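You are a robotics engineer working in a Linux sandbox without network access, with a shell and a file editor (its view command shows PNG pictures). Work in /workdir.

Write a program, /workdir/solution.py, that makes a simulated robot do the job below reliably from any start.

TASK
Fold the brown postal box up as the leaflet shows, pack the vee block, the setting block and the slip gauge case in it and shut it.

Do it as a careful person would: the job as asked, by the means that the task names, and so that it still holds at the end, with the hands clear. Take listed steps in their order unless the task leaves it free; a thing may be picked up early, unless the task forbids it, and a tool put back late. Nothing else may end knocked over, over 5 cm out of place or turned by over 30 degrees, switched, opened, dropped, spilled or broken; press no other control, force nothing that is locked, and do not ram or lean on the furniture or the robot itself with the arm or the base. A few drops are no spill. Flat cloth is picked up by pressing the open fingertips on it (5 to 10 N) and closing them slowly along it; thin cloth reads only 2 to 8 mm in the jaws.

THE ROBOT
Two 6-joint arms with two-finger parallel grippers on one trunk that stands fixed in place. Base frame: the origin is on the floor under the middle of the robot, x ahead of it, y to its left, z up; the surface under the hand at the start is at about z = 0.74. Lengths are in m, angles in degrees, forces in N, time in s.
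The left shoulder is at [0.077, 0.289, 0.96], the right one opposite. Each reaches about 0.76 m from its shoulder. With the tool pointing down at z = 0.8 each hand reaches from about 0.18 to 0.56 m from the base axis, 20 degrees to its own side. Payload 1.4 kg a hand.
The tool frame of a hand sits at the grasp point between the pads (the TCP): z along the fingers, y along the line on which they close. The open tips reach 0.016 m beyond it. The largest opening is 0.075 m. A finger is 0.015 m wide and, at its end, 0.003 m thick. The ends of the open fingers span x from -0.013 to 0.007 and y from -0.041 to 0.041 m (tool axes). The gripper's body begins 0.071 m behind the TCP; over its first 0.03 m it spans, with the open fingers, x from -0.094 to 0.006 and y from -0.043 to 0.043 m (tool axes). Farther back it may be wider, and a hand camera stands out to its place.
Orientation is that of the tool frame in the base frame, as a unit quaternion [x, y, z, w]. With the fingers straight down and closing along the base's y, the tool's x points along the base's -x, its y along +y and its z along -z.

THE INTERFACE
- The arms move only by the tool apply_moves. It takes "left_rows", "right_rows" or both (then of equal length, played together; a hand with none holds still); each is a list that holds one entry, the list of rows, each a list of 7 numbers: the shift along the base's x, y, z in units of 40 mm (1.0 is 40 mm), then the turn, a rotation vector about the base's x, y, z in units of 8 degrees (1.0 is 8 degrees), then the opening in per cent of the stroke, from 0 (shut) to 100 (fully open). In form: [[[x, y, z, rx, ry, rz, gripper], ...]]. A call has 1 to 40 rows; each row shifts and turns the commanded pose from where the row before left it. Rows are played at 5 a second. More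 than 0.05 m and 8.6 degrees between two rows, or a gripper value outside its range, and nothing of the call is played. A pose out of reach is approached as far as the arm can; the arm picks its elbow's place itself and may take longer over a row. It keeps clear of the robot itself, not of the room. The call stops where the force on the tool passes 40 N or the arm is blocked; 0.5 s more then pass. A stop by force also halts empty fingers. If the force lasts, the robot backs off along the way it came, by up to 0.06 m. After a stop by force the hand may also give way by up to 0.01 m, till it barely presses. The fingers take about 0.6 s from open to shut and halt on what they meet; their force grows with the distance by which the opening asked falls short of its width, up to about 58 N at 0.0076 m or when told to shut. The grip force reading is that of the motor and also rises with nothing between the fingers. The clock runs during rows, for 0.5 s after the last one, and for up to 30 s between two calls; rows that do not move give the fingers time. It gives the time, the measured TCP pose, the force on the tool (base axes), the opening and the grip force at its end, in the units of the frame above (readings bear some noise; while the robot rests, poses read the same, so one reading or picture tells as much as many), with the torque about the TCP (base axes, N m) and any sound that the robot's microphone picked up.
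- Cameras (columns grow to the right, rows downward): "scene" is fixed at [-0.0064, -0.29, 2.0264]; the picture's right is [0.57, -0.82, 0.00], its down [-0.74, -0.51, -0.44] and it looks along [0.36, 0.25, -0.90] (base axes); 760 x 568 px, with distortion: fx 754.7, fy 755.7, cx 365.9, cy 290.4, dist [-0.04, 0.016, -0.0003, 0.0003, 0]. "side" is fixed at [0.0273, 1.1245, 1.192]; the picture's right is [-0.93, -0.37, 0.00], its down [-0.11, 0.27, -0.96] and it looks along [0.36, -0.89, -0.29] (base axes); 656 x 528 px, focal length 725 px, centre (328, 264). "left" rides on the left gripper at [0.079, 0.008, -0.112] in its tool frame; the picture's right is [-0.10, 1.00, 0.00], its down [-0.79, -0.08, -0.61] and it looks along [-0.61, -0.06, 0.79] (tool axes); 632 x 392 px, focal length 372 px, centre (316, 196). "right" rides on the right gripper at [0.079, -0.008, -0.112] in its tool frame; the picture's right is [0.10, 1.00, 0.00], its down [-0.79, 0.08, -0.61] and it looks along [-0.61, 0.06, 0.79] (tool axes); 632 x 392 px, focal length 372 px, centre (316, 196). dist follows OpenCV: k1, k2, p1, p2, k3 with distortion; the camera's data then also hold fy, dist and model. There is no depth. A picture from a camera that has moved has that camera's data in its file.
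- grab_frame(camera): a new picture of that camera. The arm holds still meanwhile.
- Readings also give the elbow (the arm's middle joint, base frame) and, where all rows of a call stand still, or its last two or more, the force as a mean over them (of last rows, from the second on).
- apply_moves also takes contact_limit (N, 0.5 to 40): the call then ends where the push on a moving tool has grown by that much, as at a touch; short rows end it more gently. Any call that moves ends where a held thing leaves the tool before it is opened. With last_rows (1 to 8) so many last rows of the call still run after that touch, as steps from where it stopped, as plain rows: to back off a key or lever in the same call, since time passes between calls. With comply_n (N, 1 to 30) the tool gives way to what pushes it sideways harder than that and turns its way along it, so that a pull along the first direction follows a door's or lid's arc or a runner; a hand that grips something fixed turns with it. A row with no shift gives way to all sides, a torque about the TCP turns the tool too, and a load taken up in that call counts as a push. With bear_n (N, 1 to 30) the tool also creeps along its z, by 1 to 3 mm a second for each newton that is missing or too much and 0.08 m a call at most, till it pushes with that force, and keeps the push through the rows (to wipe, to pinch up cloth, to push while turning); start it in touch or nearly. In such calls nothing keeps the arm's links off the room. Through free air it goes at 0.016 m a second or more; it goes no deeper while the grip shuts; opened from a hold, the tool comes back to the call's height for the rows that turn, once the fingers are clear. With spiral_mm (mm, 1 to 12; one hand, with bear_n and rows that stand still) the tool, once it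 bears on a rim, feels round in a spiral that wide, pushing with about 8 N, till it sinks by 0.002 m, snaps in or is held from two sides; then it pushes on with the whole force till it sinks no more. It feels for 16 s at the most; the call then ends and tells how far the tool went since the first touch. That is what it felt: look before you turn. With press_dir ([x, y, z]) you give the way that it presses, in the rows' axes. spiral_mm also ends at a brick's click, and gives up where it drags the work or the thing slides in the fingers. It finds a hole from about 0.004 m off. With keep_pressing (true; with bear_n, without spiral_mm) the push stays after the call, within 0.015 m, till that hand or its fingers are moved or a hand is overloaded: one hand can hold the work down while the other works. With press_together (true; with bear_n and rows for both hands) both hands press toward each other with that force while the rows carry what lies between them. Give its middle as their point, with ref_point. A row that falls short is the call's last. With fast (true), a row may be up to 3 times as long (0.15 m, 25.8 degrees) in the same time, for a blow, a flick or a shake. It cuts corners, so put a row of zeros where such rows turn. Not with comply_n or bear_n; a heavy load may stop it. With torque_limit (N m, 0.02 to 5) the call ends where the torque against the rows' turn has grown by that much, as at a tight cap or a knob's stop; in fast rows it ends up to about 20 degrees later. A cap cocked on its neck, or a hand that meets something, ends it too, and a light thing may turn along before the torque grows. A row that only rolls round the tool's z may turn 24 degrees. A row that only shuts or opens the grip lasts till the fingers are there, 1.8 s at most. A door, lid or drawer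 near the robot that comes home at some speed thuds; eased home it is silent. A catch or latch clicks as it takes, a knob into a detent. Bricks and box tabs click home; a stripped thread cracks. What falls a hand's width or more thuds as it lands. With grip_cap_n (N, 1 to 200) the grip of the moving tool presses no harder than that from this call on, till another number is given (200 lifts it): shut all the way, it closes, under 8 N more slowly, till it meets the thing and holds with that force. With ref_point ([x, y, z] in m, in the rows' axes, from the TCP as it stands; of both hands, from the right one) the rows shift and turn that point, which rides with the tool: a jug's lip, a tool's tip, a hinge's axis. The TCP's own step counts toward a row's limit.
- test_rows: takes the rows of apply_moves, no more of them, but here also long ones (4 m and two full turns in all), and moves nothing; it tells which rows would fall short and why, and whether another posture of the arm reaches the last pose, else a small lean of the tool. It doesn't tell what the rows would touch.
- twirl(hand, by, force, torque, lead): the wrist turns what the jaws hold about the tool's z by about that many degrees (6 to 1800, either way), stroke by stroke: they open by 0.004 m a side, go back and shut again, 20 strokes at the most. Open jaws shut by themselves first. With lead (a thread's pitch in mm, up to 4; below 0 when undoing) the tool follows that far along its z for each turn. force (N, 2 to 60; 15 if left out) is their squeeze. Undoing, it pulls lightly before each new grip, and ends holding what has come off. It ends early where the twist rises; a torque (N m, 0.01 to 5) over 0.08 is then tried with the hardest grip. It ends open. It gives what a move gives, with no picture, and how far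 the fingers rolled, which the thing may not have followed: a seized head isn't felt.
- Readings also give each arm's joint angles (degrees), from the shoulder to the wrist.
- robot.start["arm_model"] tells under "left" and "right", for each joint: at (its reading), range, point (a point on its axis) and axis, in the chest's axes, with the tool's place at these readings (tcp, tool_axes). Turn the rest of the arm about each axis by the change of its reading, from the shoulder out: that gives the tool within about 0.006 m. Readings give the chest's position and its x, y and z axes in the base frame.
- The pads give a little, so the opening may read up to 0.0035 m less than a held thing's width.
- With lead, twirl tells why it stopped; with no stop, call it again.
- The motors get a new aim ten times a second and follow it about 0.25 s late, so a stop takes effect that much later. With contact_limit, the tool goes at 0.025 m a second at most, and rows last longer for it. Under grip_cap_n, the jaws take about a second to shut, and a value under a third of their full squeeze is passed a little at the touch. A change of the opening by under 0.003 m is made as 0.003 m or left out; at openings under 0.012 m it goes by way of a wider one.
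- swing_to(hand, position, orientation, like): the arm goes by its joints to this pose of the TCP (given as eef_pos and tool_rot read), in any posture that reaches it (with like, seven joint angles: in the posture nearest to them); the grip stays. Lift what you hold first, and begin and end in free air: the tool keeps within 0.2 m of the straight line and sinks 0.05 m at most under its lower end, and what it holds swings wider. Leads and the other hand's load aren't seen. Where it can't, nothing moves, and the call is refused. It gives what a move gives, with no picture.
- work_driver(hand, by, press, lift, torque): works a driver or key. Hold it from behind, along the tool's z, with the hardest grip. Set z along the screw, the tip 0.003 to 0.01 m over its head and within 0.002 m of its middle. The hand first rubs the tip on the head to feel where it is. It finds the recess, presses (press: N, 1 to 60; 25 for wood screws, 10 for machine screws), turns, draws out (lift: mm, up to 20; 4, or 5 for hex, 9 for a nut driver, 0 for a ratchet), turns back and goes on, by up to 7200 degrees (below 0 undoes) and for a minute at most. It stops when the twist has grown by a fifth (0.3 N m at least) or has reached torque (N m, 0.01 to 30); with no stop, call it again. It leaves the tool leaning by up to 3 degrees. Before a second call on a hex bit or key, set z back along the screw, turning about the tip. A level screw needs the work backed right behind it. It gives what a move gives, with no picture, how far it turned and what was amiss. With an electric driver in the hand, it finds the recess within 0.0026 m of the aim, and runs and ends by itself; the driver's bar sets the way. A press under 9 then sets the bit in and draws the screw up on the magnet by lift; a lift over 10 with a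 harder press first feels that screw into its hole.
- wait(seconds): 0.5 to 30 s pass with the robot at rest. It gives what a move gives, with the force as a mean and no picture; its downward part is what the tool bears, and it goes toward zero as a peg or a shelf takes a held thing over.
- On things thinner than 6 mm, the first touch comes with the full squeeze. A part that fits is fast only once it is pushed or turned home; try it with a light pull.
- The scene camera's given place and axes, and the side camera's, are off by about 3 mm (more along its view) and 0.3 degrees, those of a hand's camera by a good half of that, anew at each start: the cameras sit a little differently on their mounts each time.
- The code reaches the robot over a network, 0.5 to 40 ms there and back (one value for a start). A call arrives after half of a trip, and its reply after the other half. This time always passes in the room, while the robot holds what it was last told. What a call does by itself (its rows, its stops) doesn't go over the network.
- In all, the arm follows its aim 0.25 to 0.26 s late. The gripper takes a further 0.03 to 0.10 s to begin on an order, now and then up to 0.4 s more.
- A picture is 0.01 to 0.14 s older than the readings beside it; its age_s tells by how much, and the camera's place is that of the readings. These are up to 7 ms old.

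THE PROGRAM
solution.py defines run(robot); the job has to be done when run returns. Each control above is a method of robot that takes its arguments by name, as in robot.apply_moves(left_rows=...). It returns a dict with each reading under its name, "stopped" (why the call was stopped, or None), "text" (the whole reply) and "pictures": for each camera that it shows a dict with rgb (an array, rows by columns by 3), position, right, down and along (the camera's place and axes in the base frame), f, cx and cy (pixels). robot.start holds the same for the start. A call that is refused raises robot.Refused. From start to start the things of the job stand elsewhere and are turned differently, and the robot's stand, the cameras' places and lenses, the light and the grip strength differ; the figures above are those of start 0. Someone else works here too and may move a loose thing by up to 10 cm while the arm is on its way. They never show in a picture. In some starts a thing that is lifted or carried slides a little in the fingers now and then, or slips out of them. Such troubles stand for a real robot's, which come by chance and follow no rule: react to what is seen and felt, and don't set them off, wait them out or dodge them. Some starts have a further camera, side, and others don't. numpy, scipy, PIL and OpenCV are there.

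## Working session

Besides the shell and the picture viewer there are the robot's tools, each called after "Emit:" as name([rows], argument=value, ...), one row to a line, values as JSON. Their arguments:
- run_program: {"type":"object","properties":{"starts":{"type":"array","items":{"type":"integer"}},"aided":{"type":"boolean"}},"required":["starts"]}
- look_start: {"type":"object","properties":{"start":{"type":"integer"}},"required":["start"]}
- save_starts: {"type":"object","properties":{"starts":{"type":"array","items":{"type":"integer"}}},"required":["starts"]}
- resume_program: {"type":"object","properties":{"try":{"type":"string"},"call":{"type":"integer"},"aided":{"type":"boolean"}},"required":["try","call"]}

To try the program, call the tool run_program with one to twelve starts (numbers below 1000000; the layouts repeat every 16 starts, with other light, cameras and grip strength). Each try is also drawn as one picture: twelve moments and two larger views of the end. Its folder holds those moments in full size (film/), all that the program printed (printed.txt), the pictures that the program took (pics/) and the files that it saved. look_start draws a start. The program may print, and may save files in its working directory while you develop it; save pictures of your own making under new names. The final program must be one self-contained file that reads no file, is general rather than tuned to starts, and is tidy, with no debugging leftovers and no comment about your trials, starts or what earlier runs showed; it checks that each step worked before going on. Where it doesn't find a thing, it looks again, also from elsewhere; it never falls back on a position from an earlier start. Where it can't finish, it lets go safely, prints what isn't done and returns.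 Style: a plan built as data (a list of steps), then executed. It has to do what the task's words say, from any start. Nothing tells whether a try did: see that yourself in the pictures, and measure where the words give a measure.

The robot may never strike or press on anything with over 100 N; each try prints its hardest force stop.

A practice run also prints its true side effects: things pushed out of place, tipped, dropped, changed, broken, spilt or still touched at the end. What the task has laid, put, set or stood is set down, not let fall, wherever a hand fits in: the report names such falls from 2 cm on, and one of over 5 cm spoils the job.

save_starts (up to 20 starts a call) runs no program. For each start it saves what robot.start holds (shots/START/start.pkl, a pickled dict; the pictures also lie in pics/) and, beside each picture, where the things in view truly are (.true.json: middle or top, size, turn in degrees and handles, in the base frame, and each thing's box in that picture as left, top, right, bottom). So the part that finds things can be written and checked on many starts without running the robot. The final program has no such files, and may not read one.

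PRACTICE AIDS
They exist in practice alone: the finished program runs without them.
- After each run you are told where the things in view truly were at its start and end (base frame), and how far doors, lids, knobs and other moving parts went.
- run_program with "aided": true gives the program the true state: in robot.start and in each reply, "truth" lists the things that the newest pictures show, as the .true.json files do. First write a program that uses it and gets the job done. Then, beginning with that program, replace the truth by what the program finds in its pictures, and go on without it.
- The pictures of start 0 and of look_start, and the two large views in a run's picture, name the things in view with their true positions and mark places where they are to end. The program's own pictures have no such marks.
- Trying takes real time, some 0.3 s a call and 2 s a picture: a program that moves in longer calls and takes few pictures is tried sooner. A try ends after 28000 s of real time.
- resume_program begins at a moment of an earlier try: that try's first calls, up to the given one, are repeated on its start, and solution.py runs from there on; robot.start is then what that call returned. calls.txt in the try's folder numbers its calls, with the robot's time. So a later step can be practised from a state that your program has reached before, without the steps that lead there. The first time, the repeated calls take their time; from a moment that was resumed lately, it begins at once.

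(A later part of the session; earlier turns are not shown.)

```bash
cd /workdir; cat dev/shape.py dev/finding.py dev/xp.py dev/state.py dev/brief.py dev/mock.py dev/mont.py
```

```text
from vision import *

# Balls that stand for the hand, in mm: tool x, y, z and radius. A finger's y is counted out from its pad.
FINGER_BALLS = np.array([
    [4, 1.4, 14.5, 1.6], [-3.5, 1.4, 14.5, 1.6], [3, 2.5, 3, 3], [-12, 2.5, 3, 3], [2, 4, -11, 4.5], [-20, 4, -11, 4.5],
    [-1, 7, -26, 7.5], [-16, 7, -26, 7.5], [-31, 7, -28, 7.5], [-4, 13, -46, 12], [-26, 13, -46, 12],
    [-48, 11, -44, 11], [-68, 12, -51, 10], [-86, 12, -55, 10], [-6, 16, -62, 13], [-82, 16, -62, 13]]) / 1000
HAND_BALLS = np.array([
    [-44, 0, -90, 33], [-44, 0, -115, 33], [-44, 0, -140, 35], [-44, 0, -166, 40],
    [-18, 30, -72, 19], [-18, -30, -72, 19], [-70, 30, -72, 19], [-70, -30, -72, 19], [-14, 0, -72, 19],
    [-74, 0, -72, 19], [0, 0, -114, 10], [20, 0, -114, 10], [40, 0, -114, 11], [60, 0, -114, 12],
    [83, 0, -117, 24]]) / 1000
LINK_RADII = np.array([40, 45, 40, 55, 42, 36, 36, 36, 36, 40, 40]) / 1000
RADII = np.r_[FINGER_BALLS[:, 3], FINGER_BALLS[:, 3], HAND_BALLS[:, 3], LINK_RADII]
HAND_COUNT = len(RADII) - len(LINK_RADII)
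BALL_DEPTH = np.r_[TIP - FINGER_BALLS[:, 2], TIP - FINGER_BALLS[:, 2], np.ones(len(HAND_BALLS) + len(LINK_RADII))]
COARSE = (RADII > 0.005) | (BALL_DEPTH < 0.002)
CHEST = np.array([[-0.15, -0.42, 0.75], [0.17, 0.42, 0.825]])


def arm_balls(chain, posture, opening):
    """Centres of balls that cover an arm, for rows of postures: fingers, hand, wrist, links."""
    p, R, points, axes = posture
    spread = np.broadcast_to(opening, p.shape[:-1])[..., None, None] * np.array([0, 0.5, 0])
    finger = FINGER_BALLS[:, :3] + spread
    local = np.concatenate([finger, finger * [1, -1, 1], HAND_BALLS[:, :3] + 0 * spread], -2)
    shoulder, elbow, knuckle = points[..., 1, :], points[..., 2, :], points[..., 3, :]
    wrist = p + R @ chain.wrist
    fore = knuckle - elbow
    crook = np.cross(unit(fore), axes[..., 1, :]) * 0.06
    links = [(wrist + knuckle) / 2, knuckle, wrist + unit(points[..., 4, :] - wrist) * 0.055, elbow]
    links += [elbow + s * fore + (1 - s) * crook for s in (0.2, 0.35, 0.5, 0.65, 0.8)]
    links += [shoulder + s * (elbow - shoulder) for s in (0.4, 0.7)]
    return np.concatenate([p[..., None, :] + local @ np.swapaxes(R, -1, -2), np.stack(links, -2)], -2)


def arm_solids(centres, spare):
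    """Convex solids round an arm's balls: each finger, the palm, the camera and its stalk, and the links."""
    round_about = unit([way for way in product((-1, 0, 1), repeat=3) if any(way)])
    balls = centres[:, None] + (RADII + spare)[:, None, None] * round_about
    f, h = len(FINGER_BALLS), HAND_COUNT
    parts = [balls[:f], balls[f:2 * f], balls[2 * f:h - 5], balls[h - 5:h - 1], balls[h - 1], balls[h:h + 3],
             balls[[h + 1, h + 4]], balls[h + 3:h + 5], balls[[h + 3, -2]]]
    return [part.reshape(-1, 3) for part in parts]


def panel_gaps(placed, centres, names=NAMES):
    """How far points (box frame) are from the nearest of these panels."""
    gap = np.full(centres.shape[:-1], np.inf)
    for name in names:
        R, t = placed[name]
        local = (centres - t) @ R
        gap = np.minimum(gap, np.hypot(np.maximum(-inside(HULLS[NAMES.index(name)], local[..., :2]), 0),
                                       np.maximum(np.abs(local[..., 2] - CARD / 2) - CARD / 2, 0)))
    return gap


def block_gaps(corners, points):
    return np.linalg.norm(np.maximum(np.maximum(corners[0] - points, points - corners[1]), 0), axis=-1)


def block_corners(R, t, bounds):
    return put((R, t), np.array(list(product(*bounds.T))))
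from shape import *

CELL = 0.004
GROUND = np.stack(np.meshgrid(np.arange(0, 1.1, CELL), np.arange(-0.7, 0.8, CELL), [TABLE_Z]), -1)[:, :, 0]
PATCH = np.stack(np.meshgrid(*[np.arange(-78, 79) * CELL] * 2), -1)


def from_above(views, layer):
    """What the views show of a layer on the table's plane, as a map; zero where nothing is seen."""
    total, weight = 0, 0.01
    for view in views:
        pixels = view.project(GROUND).astype(np.float32)
        seen = cv2.remap(view.clear, pixels, None, cv2.INTER_LINEAR) * ((GROUND - view.t) @ view.R[:, 2] > 0.05)
        seen *= (np.linalg.norm(GROUND - view.t, axis=-1) < 0.7) if view.name in HANDS else 8
        total = total + seen * cv2.remap(layer(view).astype(np.float32), pixels, None, cv2.INTER_LINEAR)
        weight = weight + seen
    return total / weight


def matches(ground, pattern):
    """For each turn, how well and at which (x, y, yaw) a pattern over PATCH best fits a map; the best first."""
    found = []
    for yaw in range(-180, 180, 4):
        turn = cv2.getRotationMatrix2D((len(PATCH) // 2,) * 2, -yaw, 1)
        fit = cv2.filter2D(ground, -1, cv2.warpAffine(pattern.astype(np.float32), turn, pattern.shape),
                           borderType=cv2.BORDER_CONSTANT)
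        found.append((fit.max() / np.abs(pattern).sum(), *GROUND.reshape(-1, 3)[fit.argmax(), :2], rad(yaw)))
    return np.array(sorted(found, reverse=True))


def find_table(views):
    """The outline of the table's top."""
    green = cv2.morphologyEx(np.uint8(from_above(views, lambda view: view.table) > 0.5), cv2.MORPH_OPEN, np.ones((7, 7)))
    if green.sum() < 5000:
        raise Trouble('the table is not in sight')
    hull = cv2.convexHull(GROUND[green > 0][:, :2].astype(np.float32))
    return cv2.approxPolyDP(hull, CELL, True)[:, 0].astype(float)


def find_blank(views, table):
    depth = np.max([inside(hull, PATCH) for hull in HULLS], axis=0)
    pattern = np.select([depth > 0.02, depth > -0.001, depth > -0.02], [0.5, 1, -1])
    ground = from_above(views, lambda view: view.card - view.table) * (inside(table, GROUND[..., :2]) > 0)
    fit, *pose = matches(ground, pattern)[0]
    return pose if fit > 0.4 else None


def leaflet_block(x, y, yaw):
    return Rz(deg(yaw)) @ Rx(LEAFLET_LEAN), np.array([x, y, TABLE_Z]), LEAFLET


def find_leaflet(views, table):
    """The leaflet is told by its lower edge: white behind it, the table before and beside it."""
    def paper(view):
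        lighter = view.light - np.average(view.light, weights=view.table + 1e-9)
        return ramp(lighter, -0.3, 0.4) * ramp(view.warm, 0.09, 0.13) * ramp(view.warm, 0.3, 0.25) - view.table

    along, behind = np.abs(PATCH[..., 0]) - LEAFLET[1, 0], PATCH[..., 1]
    pattern = np.select([np.abs(behind) > 0.022, (along < 0) & (behind > 0), along < 0.03], [0, 1, -1])
    likely = matches(from_above(views, paper) * (inside(table, GROUND[..., :2]) > 0), pattern)[:30]
    layers = [paper(view) * view.clear for view in views]

    def cover(pose):
        return sum(view.total(layer, [block_corners(*leaflet_block(*pose))]) for view, layer in zip(views, layers))
    return leaflet_block(*max(likely, key=lambda row: row[0] * cover(row[1:]))[1:]) if likely[0, 0] > 0.3 else None


def item_marks(view, item, distance):
    """The pixels of an item's colour, with labels and holes filled in and thin fringes left out."""
    def disc(width):
        return cv2.getStructuringElement(cv2.MORPH_ELLIPSE, (max(5, int(width * view.f[0] / distance) | 1),) * 2)
    marks = view.colours[item.colour].astype(np.float32)
    if item.colour == 'wood':
        marks = cv2.dilate(cv2.morphologyEx(marks, cv2.MORPH_CLOSE, disc(0.024)), disc(0)) * (1 - view.table)
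    return cv2.morphologyEx(marks, cv2.MORPH_OPEN, disc(0.012))


def fit_item(view, item, marks, place, height):
    """The (x, y, yaw) near a place at which an item best covers the marks, and the share of it that they fill."""
    evidence, corners = (2 * marks - 1) * view.clear, item.corners()

    def cover(pose, layer=evidence, grow=1.0):
        return view.total(layer, [put(frame_at(*pose, height), corners * [grow, grow, 1])])
    _, pose = max((climb(lambda pose: cover(pose) + cover(pose, grow=0.9), [*place, yaw], [0.006, 0.006, 0.2])
                   for yaw in rad([0, 60, 120])), key=lambda top: top[0])
    area = cv2.contourArea(view.outline(put(frame_at(*pose, height), corners))) / 256 + 1
    return pose, cover(pose, marks * view.clear) / area, area


def find_items(view, names, allowed, height=0.0):
    """The items that a view shows at allowed places: name -> (how well it fits, (x, y, yaw, height))."""
    found, distance = [], 1.15 * (view.t[2] - TABLE_Z)
    for name in names:
        item = ITEMS[name]
        marks = item_marks(view, item, distance)
        count, labels, stats, middles = cv2.connectedComponentsWithStats(np.uint8(marks * view.clear > 0.5))
        for i in range(1, count):
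            place, size = view.on_table(middles[i], height + 0.011)[0], stats[i, cv2.CC_STAT_AREA]
            usual = cv2.contourArea(view.outline(put(frame_at(*place, 0), item.corners()))) / 256
            if not (0.4 * usual < size < 2.6 * usual and allowed(place)):
                continue
            pose, share, area = fit_item(view, item, marks, place, height)
            blob = labels == i
            ring = (cv2.dilate(np.uint8(blob), np.ones((13, 13))) > 0) & ~blob
            lighter = np.median(view.light[blob]) - np.median(view.light[ring])
            fit = min(share, 1) - 0.5 * max(size / area - share, 0) + 0.3 * min(item.shade * (lighter - 0.1), 0)
            found.append((fit, name, np.r_[pose, height]))
    kept = {}
    for fit, name, pose in sorted(found, key=lambda entry: -entry[0]):
        if fit > 0.6 and name not in kept and all(math.dist(pose[:2], taken[:2]) > 0.03 for _, taken in kept.values()):
            kept[name] = fit, pose
    return kept
"""development harness: logging subclass of Packer; AIDED uses the truth for the box"""
from job import *
import job, pickle, time
np.set_printoptions(precision=1,suppress=True,linewidth=200)
TN={'left side':'side-','right side':'side+','left back ear':'back ear-','right back ear':'back ear+','left front ear':'front ear-','right front ear':'front ear+','back wall':'back','front wall':'front','lid':'lid','lid flap':'flap','wall top':'top','inner wall':'inner','left lid wing':'wing-','right lid wing':'wing+'}
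SH={'side-':'s-','side+':'s+','front ear-':'fe-','front ear+':'fe+','back ear-':'be-','back ear+':'be+','front':'fr','top':'tp','inner':'in','back':'bk','lid':'lid','flap':'fl','wing-':'w-','wing+':'w+'}
def tangles(T): return {TN[t['name'][17:]]:t['now'] for t in T if t['name'][17:] in TN}
def tthing(T,n='brown postal box'):
    b=[t for t in T if t['name']==n]
    return np.array([*b[0]['centre'][:2],rad(b[0]['yaw']+90*(n=='vee block'))]) if b else None
def ints(a): return '('+','.join('%.0f'%x for x in a).replace('-0,','0,')+')'
def overlay(W,v):
    W.aim(v); pts,px,n,sw,free,idx=W.edges(v); im=(255*(v.rgb[...,::-1]/255.)**.7).astype(np.uint8)
    for (x,y),f in zip(px,free): cv2.circle(im,(int(round(x)),int(round(y))),1,(255,0,0) if f else (0,0,255),-1)
    return im
def push(arm):
    p,R,points,axes=arm.chain.forward(arm.q)
    return np.linalg.lstsq(np.cross(axes,p+TIP*R[:,2]-points)/STIFFNESS[:,None],arm.goal-arm.q,rcond=None)[0]
LOG=[]
def log(*a):
    with open('log.txt','a') as f: print(*a,file=f)
job.print=log
class X(Packer):
    n=0; mock=False; aided=False; detail=(); step=''; index=0
    def __init__(s,robot):
        super().__init__(robot); s.T={}; s.shown={}; s.t0=time.time(); s.batch=[]; s.peak=0
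    def note(s,reply):
        for t in reply.get('truth') or []: s.T[t['name']]=t
    @property
    def truth(s): return list(s.T.values())
    def take(s,reply):
        super().take(reply); s.note(reply); s.peak=max([s.peak]+[np.linalg.norm(reply[h+'_ft_force']) for h in HANDS])
        for l in reply.get('text','').split('\n'):
            if l.strip() and not s.mock and not l.startswith(('left joints','right joints','stops so','left_','right_','t:','chest','truth')): log('  TEXT',l[:200])
    def view(s,c,reply=None):
        reply=reply or s.robot.grab_frame(camera=c); s.note(reply); v=super().view(c,reply); s.n+=1; v.n=s.n
        if not s.mock:
            p=dict(reply['pictures'][c]); p['rgb']=cv2.imencode('.png',p['rgb'])[1]
            pickle.dump(dict(name=c,pic=p,q=v.q,cast=v.cast,clear=np.packbits(v.clear>0),truth=s.truth,x=s.world.x.copy(),P=s.world.P.copy(),step=s.step,t=s.reply['t']),open(f'v{s.n:03d}.pk','wb'))
        return v
    def true_state(s):
        x=s.state(**tangles(s.truth)); b=tthing(s.truth)
        if b is not None: b[2]=x[2]+wrap(b[2]-x[2]); x[:3]=b
        return x
    def diff(s,a,b,least=1.5):
        Rb=Rz(deg(b[2])); d=a-b
        return 'box%s'%ints([*(Rb.T@[*d[:2],0])[:2]*1000,deg(d[2])]),[k for k in SH if abs(deg(d[3+CREASES.index(k)]))>least]
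    def st(s,tag,*hs):
        Rb,tb=s.world.box(); A=tangles(s.truth); ch=[k for k in SH if k in A and abs(A[k]-s.shown.get(k,0))>1.5]; s.shown.update({k:A[k] for k in ch})
        log(tag,*[f"{h[0]} d{ints(Rb.T@(s.measured(h).tip-s.wanted(h).tip)*1000)} F{ints(Rb.T@push(s.arms[h]))} g{s.arms[h].opening*1000:.0f}" for h in hs],s.diff(s.true_state(),s.state())[0],' '.join(f'{SH[k]}={A[k]:.0f}' for k in ch))
    def follow(s,hand,keys):
        if not any(d in s.step for d in s.detail): return super().follow(hand,keys)
        for k in keys: super().follow(hand,[k]); s.st('   '+ints(relative((k.R,k.tip),s.world.box())[1]*1000),hand)
    def work(s,ways,choice,item=None,outcome=None):
        k=ways()[choice.index][1][1] if choice.index is not None else None
        log('  %s %s%s room %.0f merit %.0f (%s) #%s'%(getattr(ways,'func',ways).__qualname__.replace('.<locals>','').replace('Packer.',''),choice.hand,'' if not item else ' '+item,choice.room,choice.merit,choice.why,choice.index),ints([*s.pose()[:2]*1000,deg(s.pose()[2])]))
        super().work(ways,choice,item,outcome)
        if s.mock and item:
            K=ways()[choice.index][1]; F=s.world.box(); a,b=K[1].within(F),K[-1].within(F); t=s.T[item]; dy=deg(unspin(b.R@a.R.T)[2])
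            t['centre']=list(b.tip+Rz(dy)@(np.array(t['centre'])-a.tip)); t['yaw']+=dy; log('    ',ints(a.tip[:2]*1000),'->',ints(b.tip[:2]*1000))
    def sight(s,hand,item=None):
        a=relative((np.eye(3),s.measured(hand).tip),s.world.box())[1]; was=s.places.get(item)
        if not s.mock: super().sight(hand,item)
        d=(relative((np.eye(3),s.measured(hand).tip),s.world.box())[1]-a)*1000 if not item else (s.places[item]-was)[:3]*[1000,1000,57]
        if abs(d).max()>2.5: log('    sight v%d corr'%s.n,ints(d))
    def inspect(s,before,after):
        n=s.n; x,P=s.world.x.copy(),s.world.P.copy()
        if s.mock: s.world.reset(slice(0,17),after,[.001,.001]+[.01]*15); return
        if s.aided:
            for c in ('scene',*HANDS): s.view(c)
            s.world.reset(slice(0,17),s.true_state(),[.001,.001]+[.01]*15)
        else: super().inspect(before,after)
        pickle.dump(dict(views=list(range(n+1,s.n+1)),before=before,after=after,x=x,P=P,table=s.table,leaflet=s.leaflet,chains=s.world.chains,true=s.true_state(),step=s.step,places=s.places),open(f'i{n+1:03d}.pk','wb'))
        t=s.true_state(); e=s.state(); bx,ch=s.diff(t,np.r_[after[:3],before[3:]],3); eb,ec=s.diff(e,t,4); g=lambda x,k:deg(x[3+CREASES.index(k)])
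        log('    => i%d'%(n+1),bx,*[f'{SH[k]}={g(t,k):.0f}' for k in ch],'peak %.0f'%s.peak,*([] if s.aided or not s.T else ['| err',eb,*[f'{SH[k]}{g(e,k)-g(t,k):+.0f}' for k in ec]])); s.peak=0
    def spot_items(s,view,names):
        if not s.mock: return super().spot_items(view,names)
        s.places.update({n:np.r_[tthing(s.truth,n),0] for n in names}); return set(names)
    def check_packed(s,name):
        if not (s.aided or s.mock): return super().check_packed(name)
        p=tthing(s.truth,name); R,t=relative(frame_at(*p),s.world.box()); log('    lies at',ints([*t[:2]*1000,deg(unspin(R)[2])]))
        if np.linalg.norm(t)<.08: s.packed.add(name); s.places[name]=np.r_[p,CARD]
    def save(s):
        pickle.dump({k:v for k,v in s.__dict__.items() if k not in ('robot','reply','view')},open('state_%02d.pk'%s.index,'wb'))
class Logged:
    def __init__(s,i,step): s.i,s.s=i,step
    def __getattr__(s,k): return getattr(s.s,k)
    def do(s,b):
        first=b.step!=s.what; b.step,b.index=s.what,s.i
        log('%d %s  t=%.1f call=%d real=%.0f'%(s.i,s.what,b.reply['t'],b.robot.count,time.time()-b.t0))
        if first: b.calls=b.robot.count; b.save()
        s.s.do(b)
class Counted:
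    def __init__(s,r): s.r=r; s.count=0; s.start=r.start; s.Refused=r.Refused
    def __getattr__(s,k):
        def f(**a): s.count+=1; return getattr(s.r,k)(**a)
        return f
def go(robot,aided=False,resume=None,last=99,detail=(),plan=None):
    if resume:
        S=pickle.load(open('/workdir/shots/15/start.pkl','rb'))
        for k in ('arm_model','chest position'): robot.start.setdefault(k,S[k])
        waited='left_joint angles' not in robot.start
        if waited: robot.start.update(robot.wait(seconds=.5))
    b=X(Counted(robot))
    if resume:
        b.__dict__.update(pickle.load(open('/workdir/runs/%s/state_%02d.pk'%resume,'rb'))); b.t0=time.time(); [setattr(a,'unsure',True) for a in b.arms.values()]; b.robot.count=b.calls+waited-(resume[0][:3]=='076'); b.step=''
    b.aided,b.detail,b.mock=aided,detail,type(robot).__name__=='Mock'
    left=execute(b,[Logged(i,s) for i,s in enumerate(plan or PLAN)][b.index:last+1])
    log('LEFT',[s.what for s in left[:1]],'t=%.0f real=%.0f'%(b.reply['t'],time.time()-b.t0)); print('left:',[s.what for s in left[:1]])
    return b
"""load a saved state offline"""
import sys,os; os.environ['OPENBLAS_NUM_THREADS']='1'; sys.path[:0]=['/workdir','/workdir/dev']
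from xp import *
import util,glob
class _R:
    Refused=Exception
    def __init__(s): s.start=util.start(15)
def load(run,i):
    b=X(_R()); b.__dict__.update(pickle.load(open((run if isinstance(run,str) else glob.glob('/workdir/runs/%03d_*'%run)[0])+'/state_%02d.pk'%i,'rb'))); return b
from mont import mont
def rundir(run): return glob.glob('/workdir/runs/%03d_*'%run)[0]
_CH={}
def chains(run):
    if run not in _CH: _CH[run]=pickle.load(open(sorted(glob.glob(rundir(run)+'/i*.pk'))[0],'rb'))['chains']
    return _CH[run]
def ld(run,n):
    """view, world, record"""
    d=pickle.load(open(rundir(run)+'/v%03d.pk'%n,'rb')); p=dict(d['pic']); p['rgb']=cv2.imdecode(p['rgb'],1)
    v=View(d['name'],p,d['q'],d['cast']); v.clear=np.unpackbits(d['clear'])[:v.clear.size].reshape(v.clear.shape).astype(np.float32); v.n=n
    W=World(chains(run)); W.x,W.P=d['x'].copy(),d['P'].copy(); W.aim(v); return v,W,d
def bgr(v,g=.7): return np.ascontiguousarray((255*(v.rgb[...,::-1]/255.)**g).astype(np.uint8))
"""compact summary of run logs: python3 dev/brief.py RUN..."""
import sys,glob,re
for r in sys.argv[1:]:
  for d in sorted(glob.glob('/workdir/runs/%03d_*'%int(r))):
    L=open(d+'/log.txt').read().split('\n'); blocks=[]
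    for l in L:
        if re.match(r'\d+ ',l): blocks.append([l])
        elif blocks: blocks[-1].append(l)
    print('==',d[14:],L[-2][:100])
    for b,n in zip(blocks,blocks[1:]+[['end']]):
        again=n[0].split()[0]==b[0].split()[0] or (n[0]=='end' and 'LEFT []' not in L[-2]) or (n[0]!='end' and int(n[0].split()[0])<int(b[0].split()[0]))
        odd=[l for l in b[1:] if (': ' in l and 'click' not in l)]
        if odd or (again and not ('pack' in b[0] and 'set_aside' in b[1])):
            print(' ',re.sub(r' +t=\S+| real.*','',b[0]),'|',' '.join(re.sub(r' merit.*?#',' #',re.sub(r'\S*ways |box\(-?[01],-?[01],-?[01]\) ','',l.strip()))[:110] for l in b[1:] if l.strip() and not l.startswith(('LEFT','  TEXT stop'))))
"""kinematic dry run: python3 dev/mock.py START..."""
import sys,os; os.environ['OPENBLAS_NUM_THREADS']='1'; sys.path[:0]=['/workdir','/workdir/dev']
from util import start,truth
from core import *
import vision,motion,job,xp
cv2.setNumThreads(1)
motion.LAG=motion.LAG*1e-3
vision.World.fit=lambda s,v,*a,**k:(200,200)
vision.World.fit_mount=lambda *a:None
for n in ('pinched','gripped','set_down','trim','feel'): setattr(motion.Body,n,lambda s,h:None)
def survey(s):
    v=s.view('scene',s.robot.start); s.map_room([v]); s.world.reset(slice(0,3),xp.tthing(s.truth),[.001]*3)
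    for hand in sorted(HANDS, key=lambda hand: -abs(s.measured(hand).tip[1])): s.park(hand)
    s.view=lambda *a:v; s.locate(*job.ITEMS); s.ready=True
xp.X.survey=survey
class Mock:
    class Refused(Exception): pass
    def __init__(s,n):
        s.start=start(n); s.T=list(truth(n).values()); s.start['truth']=s.T; s.state=dict(s.start); s.t=0;s.calls=0
        for k,nm in enumerate(job.ITEMS):
            if nm not in truth(n): s.T.append(dict(name=nm,centre=[.42,-.27,.75],yaw=10))
        s.ch={h:Chain(s.start['arm_model'][h],np.array(s.start['chest position'])) for h in HANDS}
        s.pose={h:s.ch[h].forward(s.ch[h].q0)[:2] for h in HANDS}
    def rep(s):
        s.calls+=1
        for h in HANDS:
            q,_=s.ch[h].inverse(*s.pose[h]); j=np.zeros(7); j[s.ch[h].used]=deg(q)
            s.state[h+'_joint angles']=list(j); s.state[h+'_eef_pos']=list(s.pose[h][0])
        s.state['t']=s.t; s.state['text']='heard: click, click'
        return dict(s.state)
    def apply_moves(s,left_rows=None,right_rows=None,**k):
        for h,rows in (('left',left_rows),('right',right_rows)):
            for r in (rows[0] if rows else []):
                p,R=s.pose[h]; s.pose[h]=(p+np.array(r[:3])*.04,spin(rad(np.array(r[3:6])*8))@R); s.state[h+'_gripper_width']=r[6]*.00075
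        s.t+=.5+.2*len((left_rows or right_rows)[0])
        return s.rep()
    def swing_to(s,**k): raise s.Refused()
    def wait(s,seconds): s.t+=seconds; return s.rep()
    def grab_frame(s,camera): return dict(pictures=s.start['pictures'],truth=s.T)
def one(n):
    d=f'/tmp/mock/{n}'; os.makedirs(d,exist_ok=True); os.chdir(d); open('log.txt','w')
    try: xp.go(Mock(n))
    except Exception:
        import traceback; xp.log(traceback.format_exc()[-900:])
    return open('log.txt').read()
if __name__=='__main__':
    from multiprocessing import get_context
    N=list(map(int,sys.argv[1:]))
    with get_context('fork').Pool(2) as p: R=p.map(one,N,1)
    for n,r in zip(N,R):
        if len(N)==1: print(r)
        else: print(n,'moves',r.count('move_box'),'aside',r.count('by_grip'),r.count('by_touch'),'tight',[l.split('room')[1][:25] for l in r.split('\n') if re.search(r'room (-\w+|[0-2]) ',l)][:3],'|',[l for l in r.split('\n') if ': ' in l][:2],r.strip().split('\n')[-1])
import sys,cv2,pickle,numpy as np,glob
def load(f):
    if f.endswith('.pkl'): return pickle.load(open(f,'rb'))[0]['rgb'][...,::-1].copy()
    return cv2.imread(f)
def mont(fs,cols=3,w=None,gamma=1.0,out='/workdir/v/a.png'):
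    ims=[]
    for f in fs:
        im=load(f) if isinstance(f,str) else f
        if gamma!=1: im=(255*(im/255.)**gamma).astype(np.uint8)
        ww=w or im.shape[1]; im=cv2.resize(im,(ww,int(im.shape[0]*ww/im.shape[1])),interpolation=cv2.INTER_AREA if ww<im.shape[1] else cv2.INTER_CUBIC)
        if isinstance(f,str): cv2.putText(im,f.split('/')[-1][:-4],(4,14),0,.5,(0,255,255),1)
        ims.append(im)
    h=max(i.shape[0] for i in ims);ww=max(i.shape[1] for i in ims)
    rows=-(-len(ims)//cols); o=np.zeros((rows*h,cols*ww,3),np.uint8)
    for k,i in enumerate(ims): o[k//cols*h:k//cols*h+i.shape[0],k%cols*ww:k%cols*ww+i.shape[1]]=i
    cv2.imwrite(out,o)
if __name__=='__main__':
    mont(sys.argv[4:],int(sys.argv[1]),int(sys.argv[2]),float(sys.argv[3]))
```

```bash
cd /workdir; cat dev/motion.py
```

```text
from finding import *

LAG = rad([0.35, 1.1, 0.8, 0.7, 0.75, 0.65])
STIFFNESS = np.array([80.0, 80, 80, 10, 10, 10])
ROOMY = 16


class Key(NamedTuple):
    """A pose on a hand's way: the point between the fingertips, the tool's axes, and how to get there."""
    tip: np.ndarray
    R: np.ndarray
    opening: float
    push: np.ndarray = np.zeros(3)
    twist: np.ndarray = np.zeros(3)
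    pace: float = 1.0
    pause: int = 0
    note: str = ''
    squeeze: float = 30.0

    def within(self, frame):
        R, t = frame
        return self._replace(tip=R @ self.tip + t, R=R @ self.R, push=R @ self.push, twist=R @ self.twist)

    def but(self, opening=None, back=0.0, shift=(0, 0, 0), **changes):
        """A plain key near this one; lengths in mm."""
        return Key(self.tip + (np.array(shift) - back * self.R[:, 2]) / 1000, self.R,
                   self.opening if opening is None else opening / 1000, **{'squeeze': self.squeeze, **changes})


# Where each hand waits, with its camera on the middle of the table.
LOOKOUTS = {'left': Key(np.array([0.31, 0.39, 0.96]), Rz(-72) @ Ry(-15) @ DOWN, STROKE),
            'right': Key(np.array([0.29, -0.30, 0.96]), Rz(66) @ Ry(-24) @ DOWN, STROKE)}


def columns(keys, *fields):
    return [np.array([getattr(key, field) for key in keys]) for field in fields]


class Arm:
    def __init__(self, name, start):
        self.name = name
        self.chain = Chain(start['arm_model'][name], np.array(start['chest position']))
        self.read(start)
        self.forget()

    def read(self, reply):
        coarse = rad(np.array(reply[self.name + '_joint angles'])[self.chain.used])
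        p, R, points, axes = self.chain.forward(coarse)
        J = np.cross(axes, p - points).T
        miss = np.array(reply[self.name + '_eef_pos']) - p
        self.q = coarse + J.T @ np.linalg.solve(J @ J.T + 0.01 * np.eye(3), miss)
        self.opening = reply[self.name + '_gripper_width']

    def forget(self):
        """Take the measured pose for the commanded one."""
        self.goal, self.command, self.grip = self.q, self.chain.forward(self.q)[:2], self.opening
        self.lag, self.key, self.unsure = np.zeros(6), None, True

    def astray(self):
        """Whether, in free air, the robot's command may differ from the one reckoned here."""
        (p, R), (wanted_p, wanted_R) = self.chain.forward(self.q)[:2], self.chain.forward(self.goal)[:2]
        return self.unsure or math.dist(p, wanted_p) > 0.01 or np.linalg.norm(unspin(R @ wanted_R.T)) > rad(3)

    def friction(self, q):
        p, R, points, axes = self.chain.forward(q)
        masses = np.vstack([points[2:], p + R @ [-0.04, 0, -0.09]]) - points[1]
        load = [12.5, 7.25, 2.25, 4, 6] @ np.cross(masses, UP) @ axes[1]
        return LAG * [1, 0.55 + abs(load) / 14, 1, 1, 1, 1]

    def row(self, q, opening, longest):
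        """The row that brings the joints to q in spite of their friction."""
        self.lag = np.clip(self.lag + (q - self.goal) / rad(0.2), -1, 1) if (q != self.goal).any() else self.lag
        p, R = self.chain.forward(np.clip(q + self.lag * self.friction(q), *(self.chain.limits + [0.02, -0.02]).T))[:2]
        shift, turn = p - self.command[0], deg(unspin(R @ self.command[1].T))
        shift *= min(1, longest * 0.049 / (np.linalg.norm(shift) + 1e-12))
        turn *= min(1, longest * 8.5 / (np.linalg.norm(turn) + 1e-12))
        self.goal, self.grip = q, opening
        self.command = (self.command[0] + shift, spin(rad(turn)) @ self.command[1])
        return [*(shift / 0.04).tolist(), *(turn / 8).tolist(), float(np.clip(opening / STROKE * 100, 0, 100))]


class Body:
    """Moves the arms to true poses, allowing for the errors of their readings and the softness of their joints."""

    def __init__(self, robot):
        self.robot = robot
        self.arms = {hand: Arm(hand, robot.start) for hand in HANDS}
        self.world = World({hand: arm.chain for hand, arm in self.arms.items()})
        self.casts, self.blocks, self.table = {}, {}, None
        self.reply, self.laden, self.heard, self.offset = robot.start, None, '', np.zeros(3)
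        self.mover, self.failures = HANDS[0], 0

    def take(self, reply):
        self.reply = reply
        self.heard += ' '.join(re.findall(r'heard:.*', reply['text']))
        for arm in self.arms.values():
            arm.read(reply)

    def view(self, camera, reply=None):
        reply, arm = reply or self.robot.grab_frame(camera=camera), self.arms.get(camera)
        view = View(camera, reply['pictures'][camera], arm and arm.q, self.casts.get(camera))
        self.casts[camera] = view.cast
        self.world.aim(view)
        view.hide(block_corners(np.eye(3), 0, CHEST))
        for hand in HANDS:
            for solid in arm_solids(self.balls(hand), 0.002 if hand == camera else 0.012):
                view.hide(solid)
        return view

    def key_at(self, hand, q):
        p, R = self.world.arm(hand, q)[:2]
        return Key(p + TIP * R[:, 2], R, self.arms[hand].grip)

    def measured(self, hand):
        return self.key_at(hand, self.arms[hand].q)

    def wanted(self, hand):
        return self.arms[hand].key or self.key_at(hand, self.arms[hand].goal)

    def readings(self, hand, tip, R):
        """The joint readings at true poses, and how far each lies beyond the arm's length."""
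        turn, shift = self.world.foot(hand)
        q, over = self.arms[hand].chain.inverse((tip - TIP * R[..., 2] - shift) @ turn, turn.T @ R)
        return q - self.world.joint_error(hand), over

    def solve(self, hand, tip, R, push=None, twist=None):
        """Joint angles to ask for, and by how many degrees they keep within their ranges."""
        chain = self.arms[hand].chain
        asked, over = self.readings(hand, tip, R)
        if push is not None:
            points, axes = self.world.arm(hand, asked)[2:]
            moments = np.cross(tip[..., None, :] - points, push[..., None, :]) + twist[..., None, :]
            asked = asked + (moments * axes).sum(-1) / STIFFNESS
        margin = deg(np.minimum(asked - chain.limits[:, 0], chain.limits[:, 1] - asked)) - [0, 0, 18, 0, 0, 0]
        return asked, np.where(over > 1e-5, -20 - 1000 * over, margin.min(-1) - 2)

    def joints(self, hand, keys):
        return self.solve(hand, *columns(keys, 'tip', 'R', 'push', 'twist'))

    def balls(self, hand, q=None, opening=None):
        arm = self.arms[hand]
        q, opening = (arm.q, arm.opening) if q is None else (q, opening)
        return arm_balls(arm.chain, self.world.arm(hand, q), opening)

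    def told_balls(self, hand, q, opening):
        """The arm as the robot's own guard against collisions sees it."""
        chain = self.arms[hand].chain
        return arm_balls(chain, chain.forward(q), opening)

    def claim(self, hand):
        """The room that an arm takes now."""
        return np.stack([self.balls(hand), self.told_balls(hand, self.arms[hand].goal, self.arms[hand].grip)])

    def gaps(self, hand, asked, opening, partner=None, centres=None, box=None, touch=None):
        """Room to spare, in mm, for each row of joint angles. The fingers may meet the panels in `touch`."""
        told = self.told_balls(hand, asked, opening)
        centres = self.balls(hand, asked, opening) if centres is None else centres
        column = self.arms[hand].chain.foot + [[0, 0, 0.8], [0, 0, 1.0]]
        (Rb, tb), placed = box or (self.world.box(), fold(self.world.angles()))
        far = BALL_DEPTH > (0 if touch is None else 0.05)
        apart, radii = centres[:, far], RADII[far]
        gaps = {'table': apart[..., 2] - radii - TABLE_Z + 0.002,
                'box': panel_gaps(placed, (apart - tb) @ Rb) - radii + 0.004,
                'chest': np.minimum(block_gaps(CHEST, told) - 0.021, block_gaps(CHEST, centres) - 0.005) - RADII,
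                'shoulder': (block_gaps(column, told) - RADII)[:, :HAND_COUNT] - 0.075,
                'upper arm': np.linalg.norm(told[:, HAND_COUNT - 1, None] - told[:, -2:], axis=-1) - 0.085}
        if touch is not None:
            near = ~far & (BALL_DEPTH > 0.005)
            others = [name for name in NAMES if name not in touch]
            gaps['fingers'] = 3 * (panel_gaps(placed, (centres[:, near] - tb) @ Rb, others) - RADII[near])
            low = centres[..., 2] < TABLE_Z + 0.008
            gaps['edge'] = np.where(low, inside(self.table, centres[..., :2]) - 0.004, 1)
        for name, (R, t, bounds) in self.blocks.items():
            gap = block_gaps(bounds, (centres - t) @ R) - RADII
            gaps[name] = gap - 0.012 if name == 'leaflet' else 2 * gap
        if partner is not None:
            gaps['other arm'] = arm_gaps(centres, told, partner)[:, None]
        return {name: 1000 * gap.min(-1) for name, gap in gaps.items()}

    def play(self, hand, way, **options):
        """Play rows of (joint angles, opening)."""
        arm, idle, self.mover = self.arms[hand], self.arms[other(hand)], hand
        while way:
            rows = [arm.row(*step, 3 if 'fast' in options else 1) for step in way[:40]]
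            self.take(self.robot.apply_moves(**{hand + '_rows': [rows]}, **options))
            stopped, held = self.reply['stopped'] or '', idle.key
            if stopped:
                arm.forget()
                idle.forget()
                if self.laden or 'left the tool' not in stopped:
                    raise Trouble(stopped)
                if held:
                    self.follow(idle.name, [held])
            elif 'out of reach' in self.reply['text']:
                arm.forget()
                raise Trouble(f'the {hand} hand fell short')
            row = re.search(r'row (\d+)', stopped)
            way = way[max(1, int(row[1])) if row else 40:]

    def follow(self, hand, keys):
        """Go through keys on straight lines."""
        rows = [self.wanted(hand)]
        for b in keys:
            a = rows[-1]
            turn = unspin(b.R @ a.R.T)
            count = math.ceil(max(math.dist(a.tip, b.tip) / 0.012, deg(np.linalg.norm(turn)) / 5.5,
                                  math.dist(a.push, b.push) / 3, 0.01) / b.pace)
            rows += [Key(a.tip + s * (b.tip - a.tip), spin(s * turn) @ a.R, *(x + s * (y - x) for x, y in zip(a[2:5], b[2:5])))
                     for s in np.arange(1, count) / count] + [b] * (1 + b.pause)
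        q, margin = self.joints(hand, rows[1:])
        if margin.min() < -2:
            raise Trouble(f'out of reach of the {hand} hand')
        self.play(hand, [(angles, key.opening) for angles, key in zip(q, rows[1:])], grip_cap_n=keys[-1].squeeze)
        self.arms[hand].key = keys[-1]

    def settle(self, hand):
        """Nudge the joints that friction holds off their goals."""
        arm = self.arms[hand]
        for _ in range(2):
            if np.linalg.norm(self.measured(hand).tip - self.key_at(hand, arm.goal).tip) < 0.0015:
                break
            miss = arm.goal - arm.q
            grow = np.where(miss * arm.lag > 0, np.minimum(np.abs(miss) / arm.friction(arm.q), 1), 0)
            arm.lag = np.where(np.abs(miss) > rad(0.12), np.sign(miss) * (1 + grow), 0)
            self.play(hand, [(arm.goal, arm.grip)] * 2)

    def trim(self, hand):
        """Make up for the sag under a load."""
        goal, shift = self.wanted(hand), np.zeros(3)
        for _ in range(3):
            miss = goal.tip - self.offset - self.measured(hand).tip
            if np.linalg.norm(miss) < 0.003:
                break
            shift += 0.8 * miss
            self.follow(hand, [goal._replace(tip=goal.tip + shift, pause=1)])
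        self.offset = self.offset + shift

    def feel(self, hand):
        """Take over where the edge that a finger pushes on has turned out to be."""
        way = unit(self.wanted(hand).push * [1, 1, 0])
        self.offset = way * np.clip((self.measured(hand).tip - self.wanted(hand).tip) @ way, -0.008, 0.008)

    def pinched(self, hand):
        if not 0.0007 < self.arms[hand].opening < 0.012:
            raise Trouble('the fingers did not close on the card')

    def gripped(self, hand):
        if not 0.034 < self.arms[hand].opening < 0.049:
            raise Trouble('the fingers did not close on the item')
        self.laden = hand

    def set_down(self, hand):
        self.gripped(hand)
        self.laden = None

    def perform(self, hand, keys):
        """Go through keys given in the box's frame, and at each note do what it names."""
        part, self.offset = [], np.zeros(3)
        for key, after in zip(keys, [*keys[1:], None]):
            R, t = self.world.box()
            part.append(key.within((R, t + self.offset)))
            if key.note or after is None or after.squeeze != key.squeeze:
                self.follow(hand, part)
                part = []
            if key.note:
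                getattr(self, key.note)(hand)

    def route(self, hand, key):
        """Joint angles at the corners of a free way to the key."""
        arm, partner = self.arms[hand], self.claim(other(hand))
        here, box = self.key_at(hand, arm.goal), (self.world.box(), fold(self.world.angles()))
        opening = max(arm.grip, key.opening)

        def room(q, opening=opening):
            return np.min(list(self.gaps(hand, q, opening, partner, box=box).values()), axis=0)

        side = 1 if hand == 'left' else -1
        vias = [k.but(back=back, shift=shift) for k in (here, key)
                for back, shift in ((40, (0, 0, 20)), (0, (0, 0, 70)), (0, (-30, 0, 150)), (0, (0, 90 * side, 60)))]
        q, margin = self.joints(hand, [key, *vias, LOOKOUTS[hand]])
        if margin[0] < -1:
            raise Trouble(f'out of reach of the {hand} hand')
        nodes = np.vstack([arm.goal, q[margin >= -1]])
        chance = np.random.default_rng(0)
        pairs = chance.integers(len(nodes), size=(40, 2))
        nodes = np.vstack([nodes, np.clip(nodes[pairs].mean(1) + chance.normal(0, 0.3, (40, 6)),
                                          *(arm.chain.limits + [0.1, -0.1]).T)])
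        ends = room(nodes)
        keep = (ends > ROOMY) | (np.arange(len(nodes)) < 2)
        nodes, ends = nodes[keep], np.minimum(ends[keep] - 2, ROOMY)
        lengths = cdist(nodes, nodes, 'seuclidean', V=[0.3, 0.3, 0.3, 1, 1, 2]) + 0.3
        while True:
            total, before = dijkstra(lengths, indices=1, return_predecessors=True)
            if np.isinf(total[0]):
                raise Trouble(f'no free way for the {hand} hand')
            chain = [0]
            while chain[-1] != 1:
                chain.append(before[chain[-1]])
            for a, b in zip(chain, chain[1:]):
                s = np.linspace(0, 1, 5 + int(lengths[a, b] * 9))
                need = np.minimum(np.minimum(ends[a] + 25 * s, ends[b] + 25 * (1 - s)), ROOMY)
                if (room(nodes[a] + s[:, None] * (nodes[b] - nodes[a])) < need).any():
                    lengths[a, b] = lengths[b, a] = 0
                    break
            else:
                return nodes[chain]

    def travel(self, hand, key):
        """Go to a key through free air."""
        self.world.reset(self.world.at[hand + ' slack'], 0, SLACK)
        arm, corners, rows = self.arms[hand], self.route(hand, key), []
        for a, b in zip(corners, corners[1:]):
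            p, R = arm.chain.forward(np.linspace(a, b, 11))[:2]
            turns = deg(np.linalg.norm(unspin(R[1:] @ R[:-1].transpose(0, 2, 1)), axis=1))
            count = math.ceil(10 * max(np.linalg.norm(np.diff(p, axis=0), axis=1).max() / 0.05, turns.max() / 13)) + 1
            rows += [a + s * (b - a) for s in np.minimum((np.arange(count) + 0.5) / (count - 1 + 1e-9), 1)]
        self.play(hand, [(q, key.opening) for q in rows + rows[-1:]], fast=True)
        if arm.astray():
            with suppress(self.robot.Refused):
                self.take(self.robot.swing_to(hand=hand, position=arm.command[0].tolist(), like=self.reply[hand + '_joint angles'],
                                              orientation=Rotation.from_matrix(arm.command[1]).as_quat().tolist()))
                arm.unsure = False
        arm.key = key

    def park(self, hand):
        if self.arms[hand].key is not LOOKOUTS[hand]:
            self.travel(hand, LOOKOUTS[hand])

    def rate(self, hand, options, box, touch, partner=None):
        """The room, in mm or degrees, that a hand has in each way of doing a thing, and the room that it takes."""
        (Rb, tb), count = box[0], len(options)
        tip, R, opening, push, twist = (np.array([[key[i] for key in keys] for _, keys in options]) for i in range(5))
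        tip, R = tip @ Rb.T + tb, Rb @ R
        asked, margin = self.solve(hand, tip, R, push @ Rb.T, twist @ Rb.T)
        room = np.where(np.abs(np.diff(asked[..., 5], axis=1)).max(1, initial=0) < 2.6, margin.min(1), -90)
        claims, self.why = [None] * count, ['joints'] * count
        for i in np.flatnonzero(room > 0):
            centres = self.balls(hand, self.readings(hand, tip[i], R[i])[0], opening[i])
            gaps = {'joints': room[i], **self.gaps(hand, asked[i], opening[i], partner, centres, box, touch)}
            self.why[i] = min(gaps, key=lambda name: gaps[name].min())
            room[i] = gaps[self.why[i]].min()
            claims[i] = np.concatenate([centres, self.told_balls(hand, asked[i], opening[i])])
        return room, claims

    def choose(self, options, holds=None, hands=HANDS, frame=None, angles=None, touch=NAMES):
        """The best of several (cost, keys in the box's frame) ways to do one thing, and to hold the box meanwhile."""
        box = (frame or self.world.box(), fold({**self.world.angles(), **(angles or {})}))
        best, chance = Choice(-np.inf, -np.inf, None, None, None), np.random.default_rng(self.failures)
        for hand in hands:
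            idle = other(hand)
            costs = [cost for cost, _ in options] + min(self.failures, 2) * chance.uniform(0, 4, len(options))
            q = self.joints(idle, [LOOKOUTS[idle]])[0][0]
            waiting = None if holds else np.stack([self.balls(idle, q, STROKE), self.told_balls(idle, q, STROKE)])
            room, claims = self.rate(hand, options, box, touch, waiting)
            worth, why = merit(room, costs), self.why
            order = np.argsort(-worth)
            if not holds or worth.max() <= 0:
                best = max(best, Choice(worth.max(), room[order[0]], hand, order[0], None, why[order[0]]))
                continue
            own, taken = self.rate(idle, holds, box, ())
            free = np.flatnonzero(own > 0)
            held = np.array([[half[-1] for half in np.split(taken[k], 2)] for k in free])
            for i in order[:40 * bool(len(free))]:
                if worth[i] <= max(best.merit, 0):
                    break
                left = np.minimum(np.minimum(own[free], room[i]), 1000 * arm_gaps(held[:, 0], held[:, 1], claims[i]))
                both = merit(left, [costs[i] + holds[k][0] for k in free])
                k = both.argmax()
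                if both[k] > best.merit:
                    best = Choice(both[k], left[k], hand, i, holds[free[k]][1], f'{why[i]} {room[i]:.0f}')
        return best


class Choice(NamedTuple):
    merit: float
    room: float
    hand: str
    index: int
    hold: list
    why: str = ''


def arm_gaps(centres, told, partner):
    """The room between rows of one arm's postures and all that the other claims, truly and to the robot's guard."""
    gaps = []
    for mine, theirs, spare in zip((centres, told), np.split(partner, 2), (0.008, 0.018)):
        between = cdist(mine[:, COARSE].reshape(-1, 3), theirs[:, COARSE].reshape(-1, 3))
        between = (between - np.tile(RADII[COARSE], len(theirs))).min(1).reshape(len(mine), -1)
        gaps.append((between - RADII[COARSE]).min(1) - spare)
    return np.minimum(*gaps)


def merit(room, cost):
    """Above zero where there is room at all."""
    return np.where(room > 0, 100 + np.minimum(room, ROOMY) - cost, room)
```

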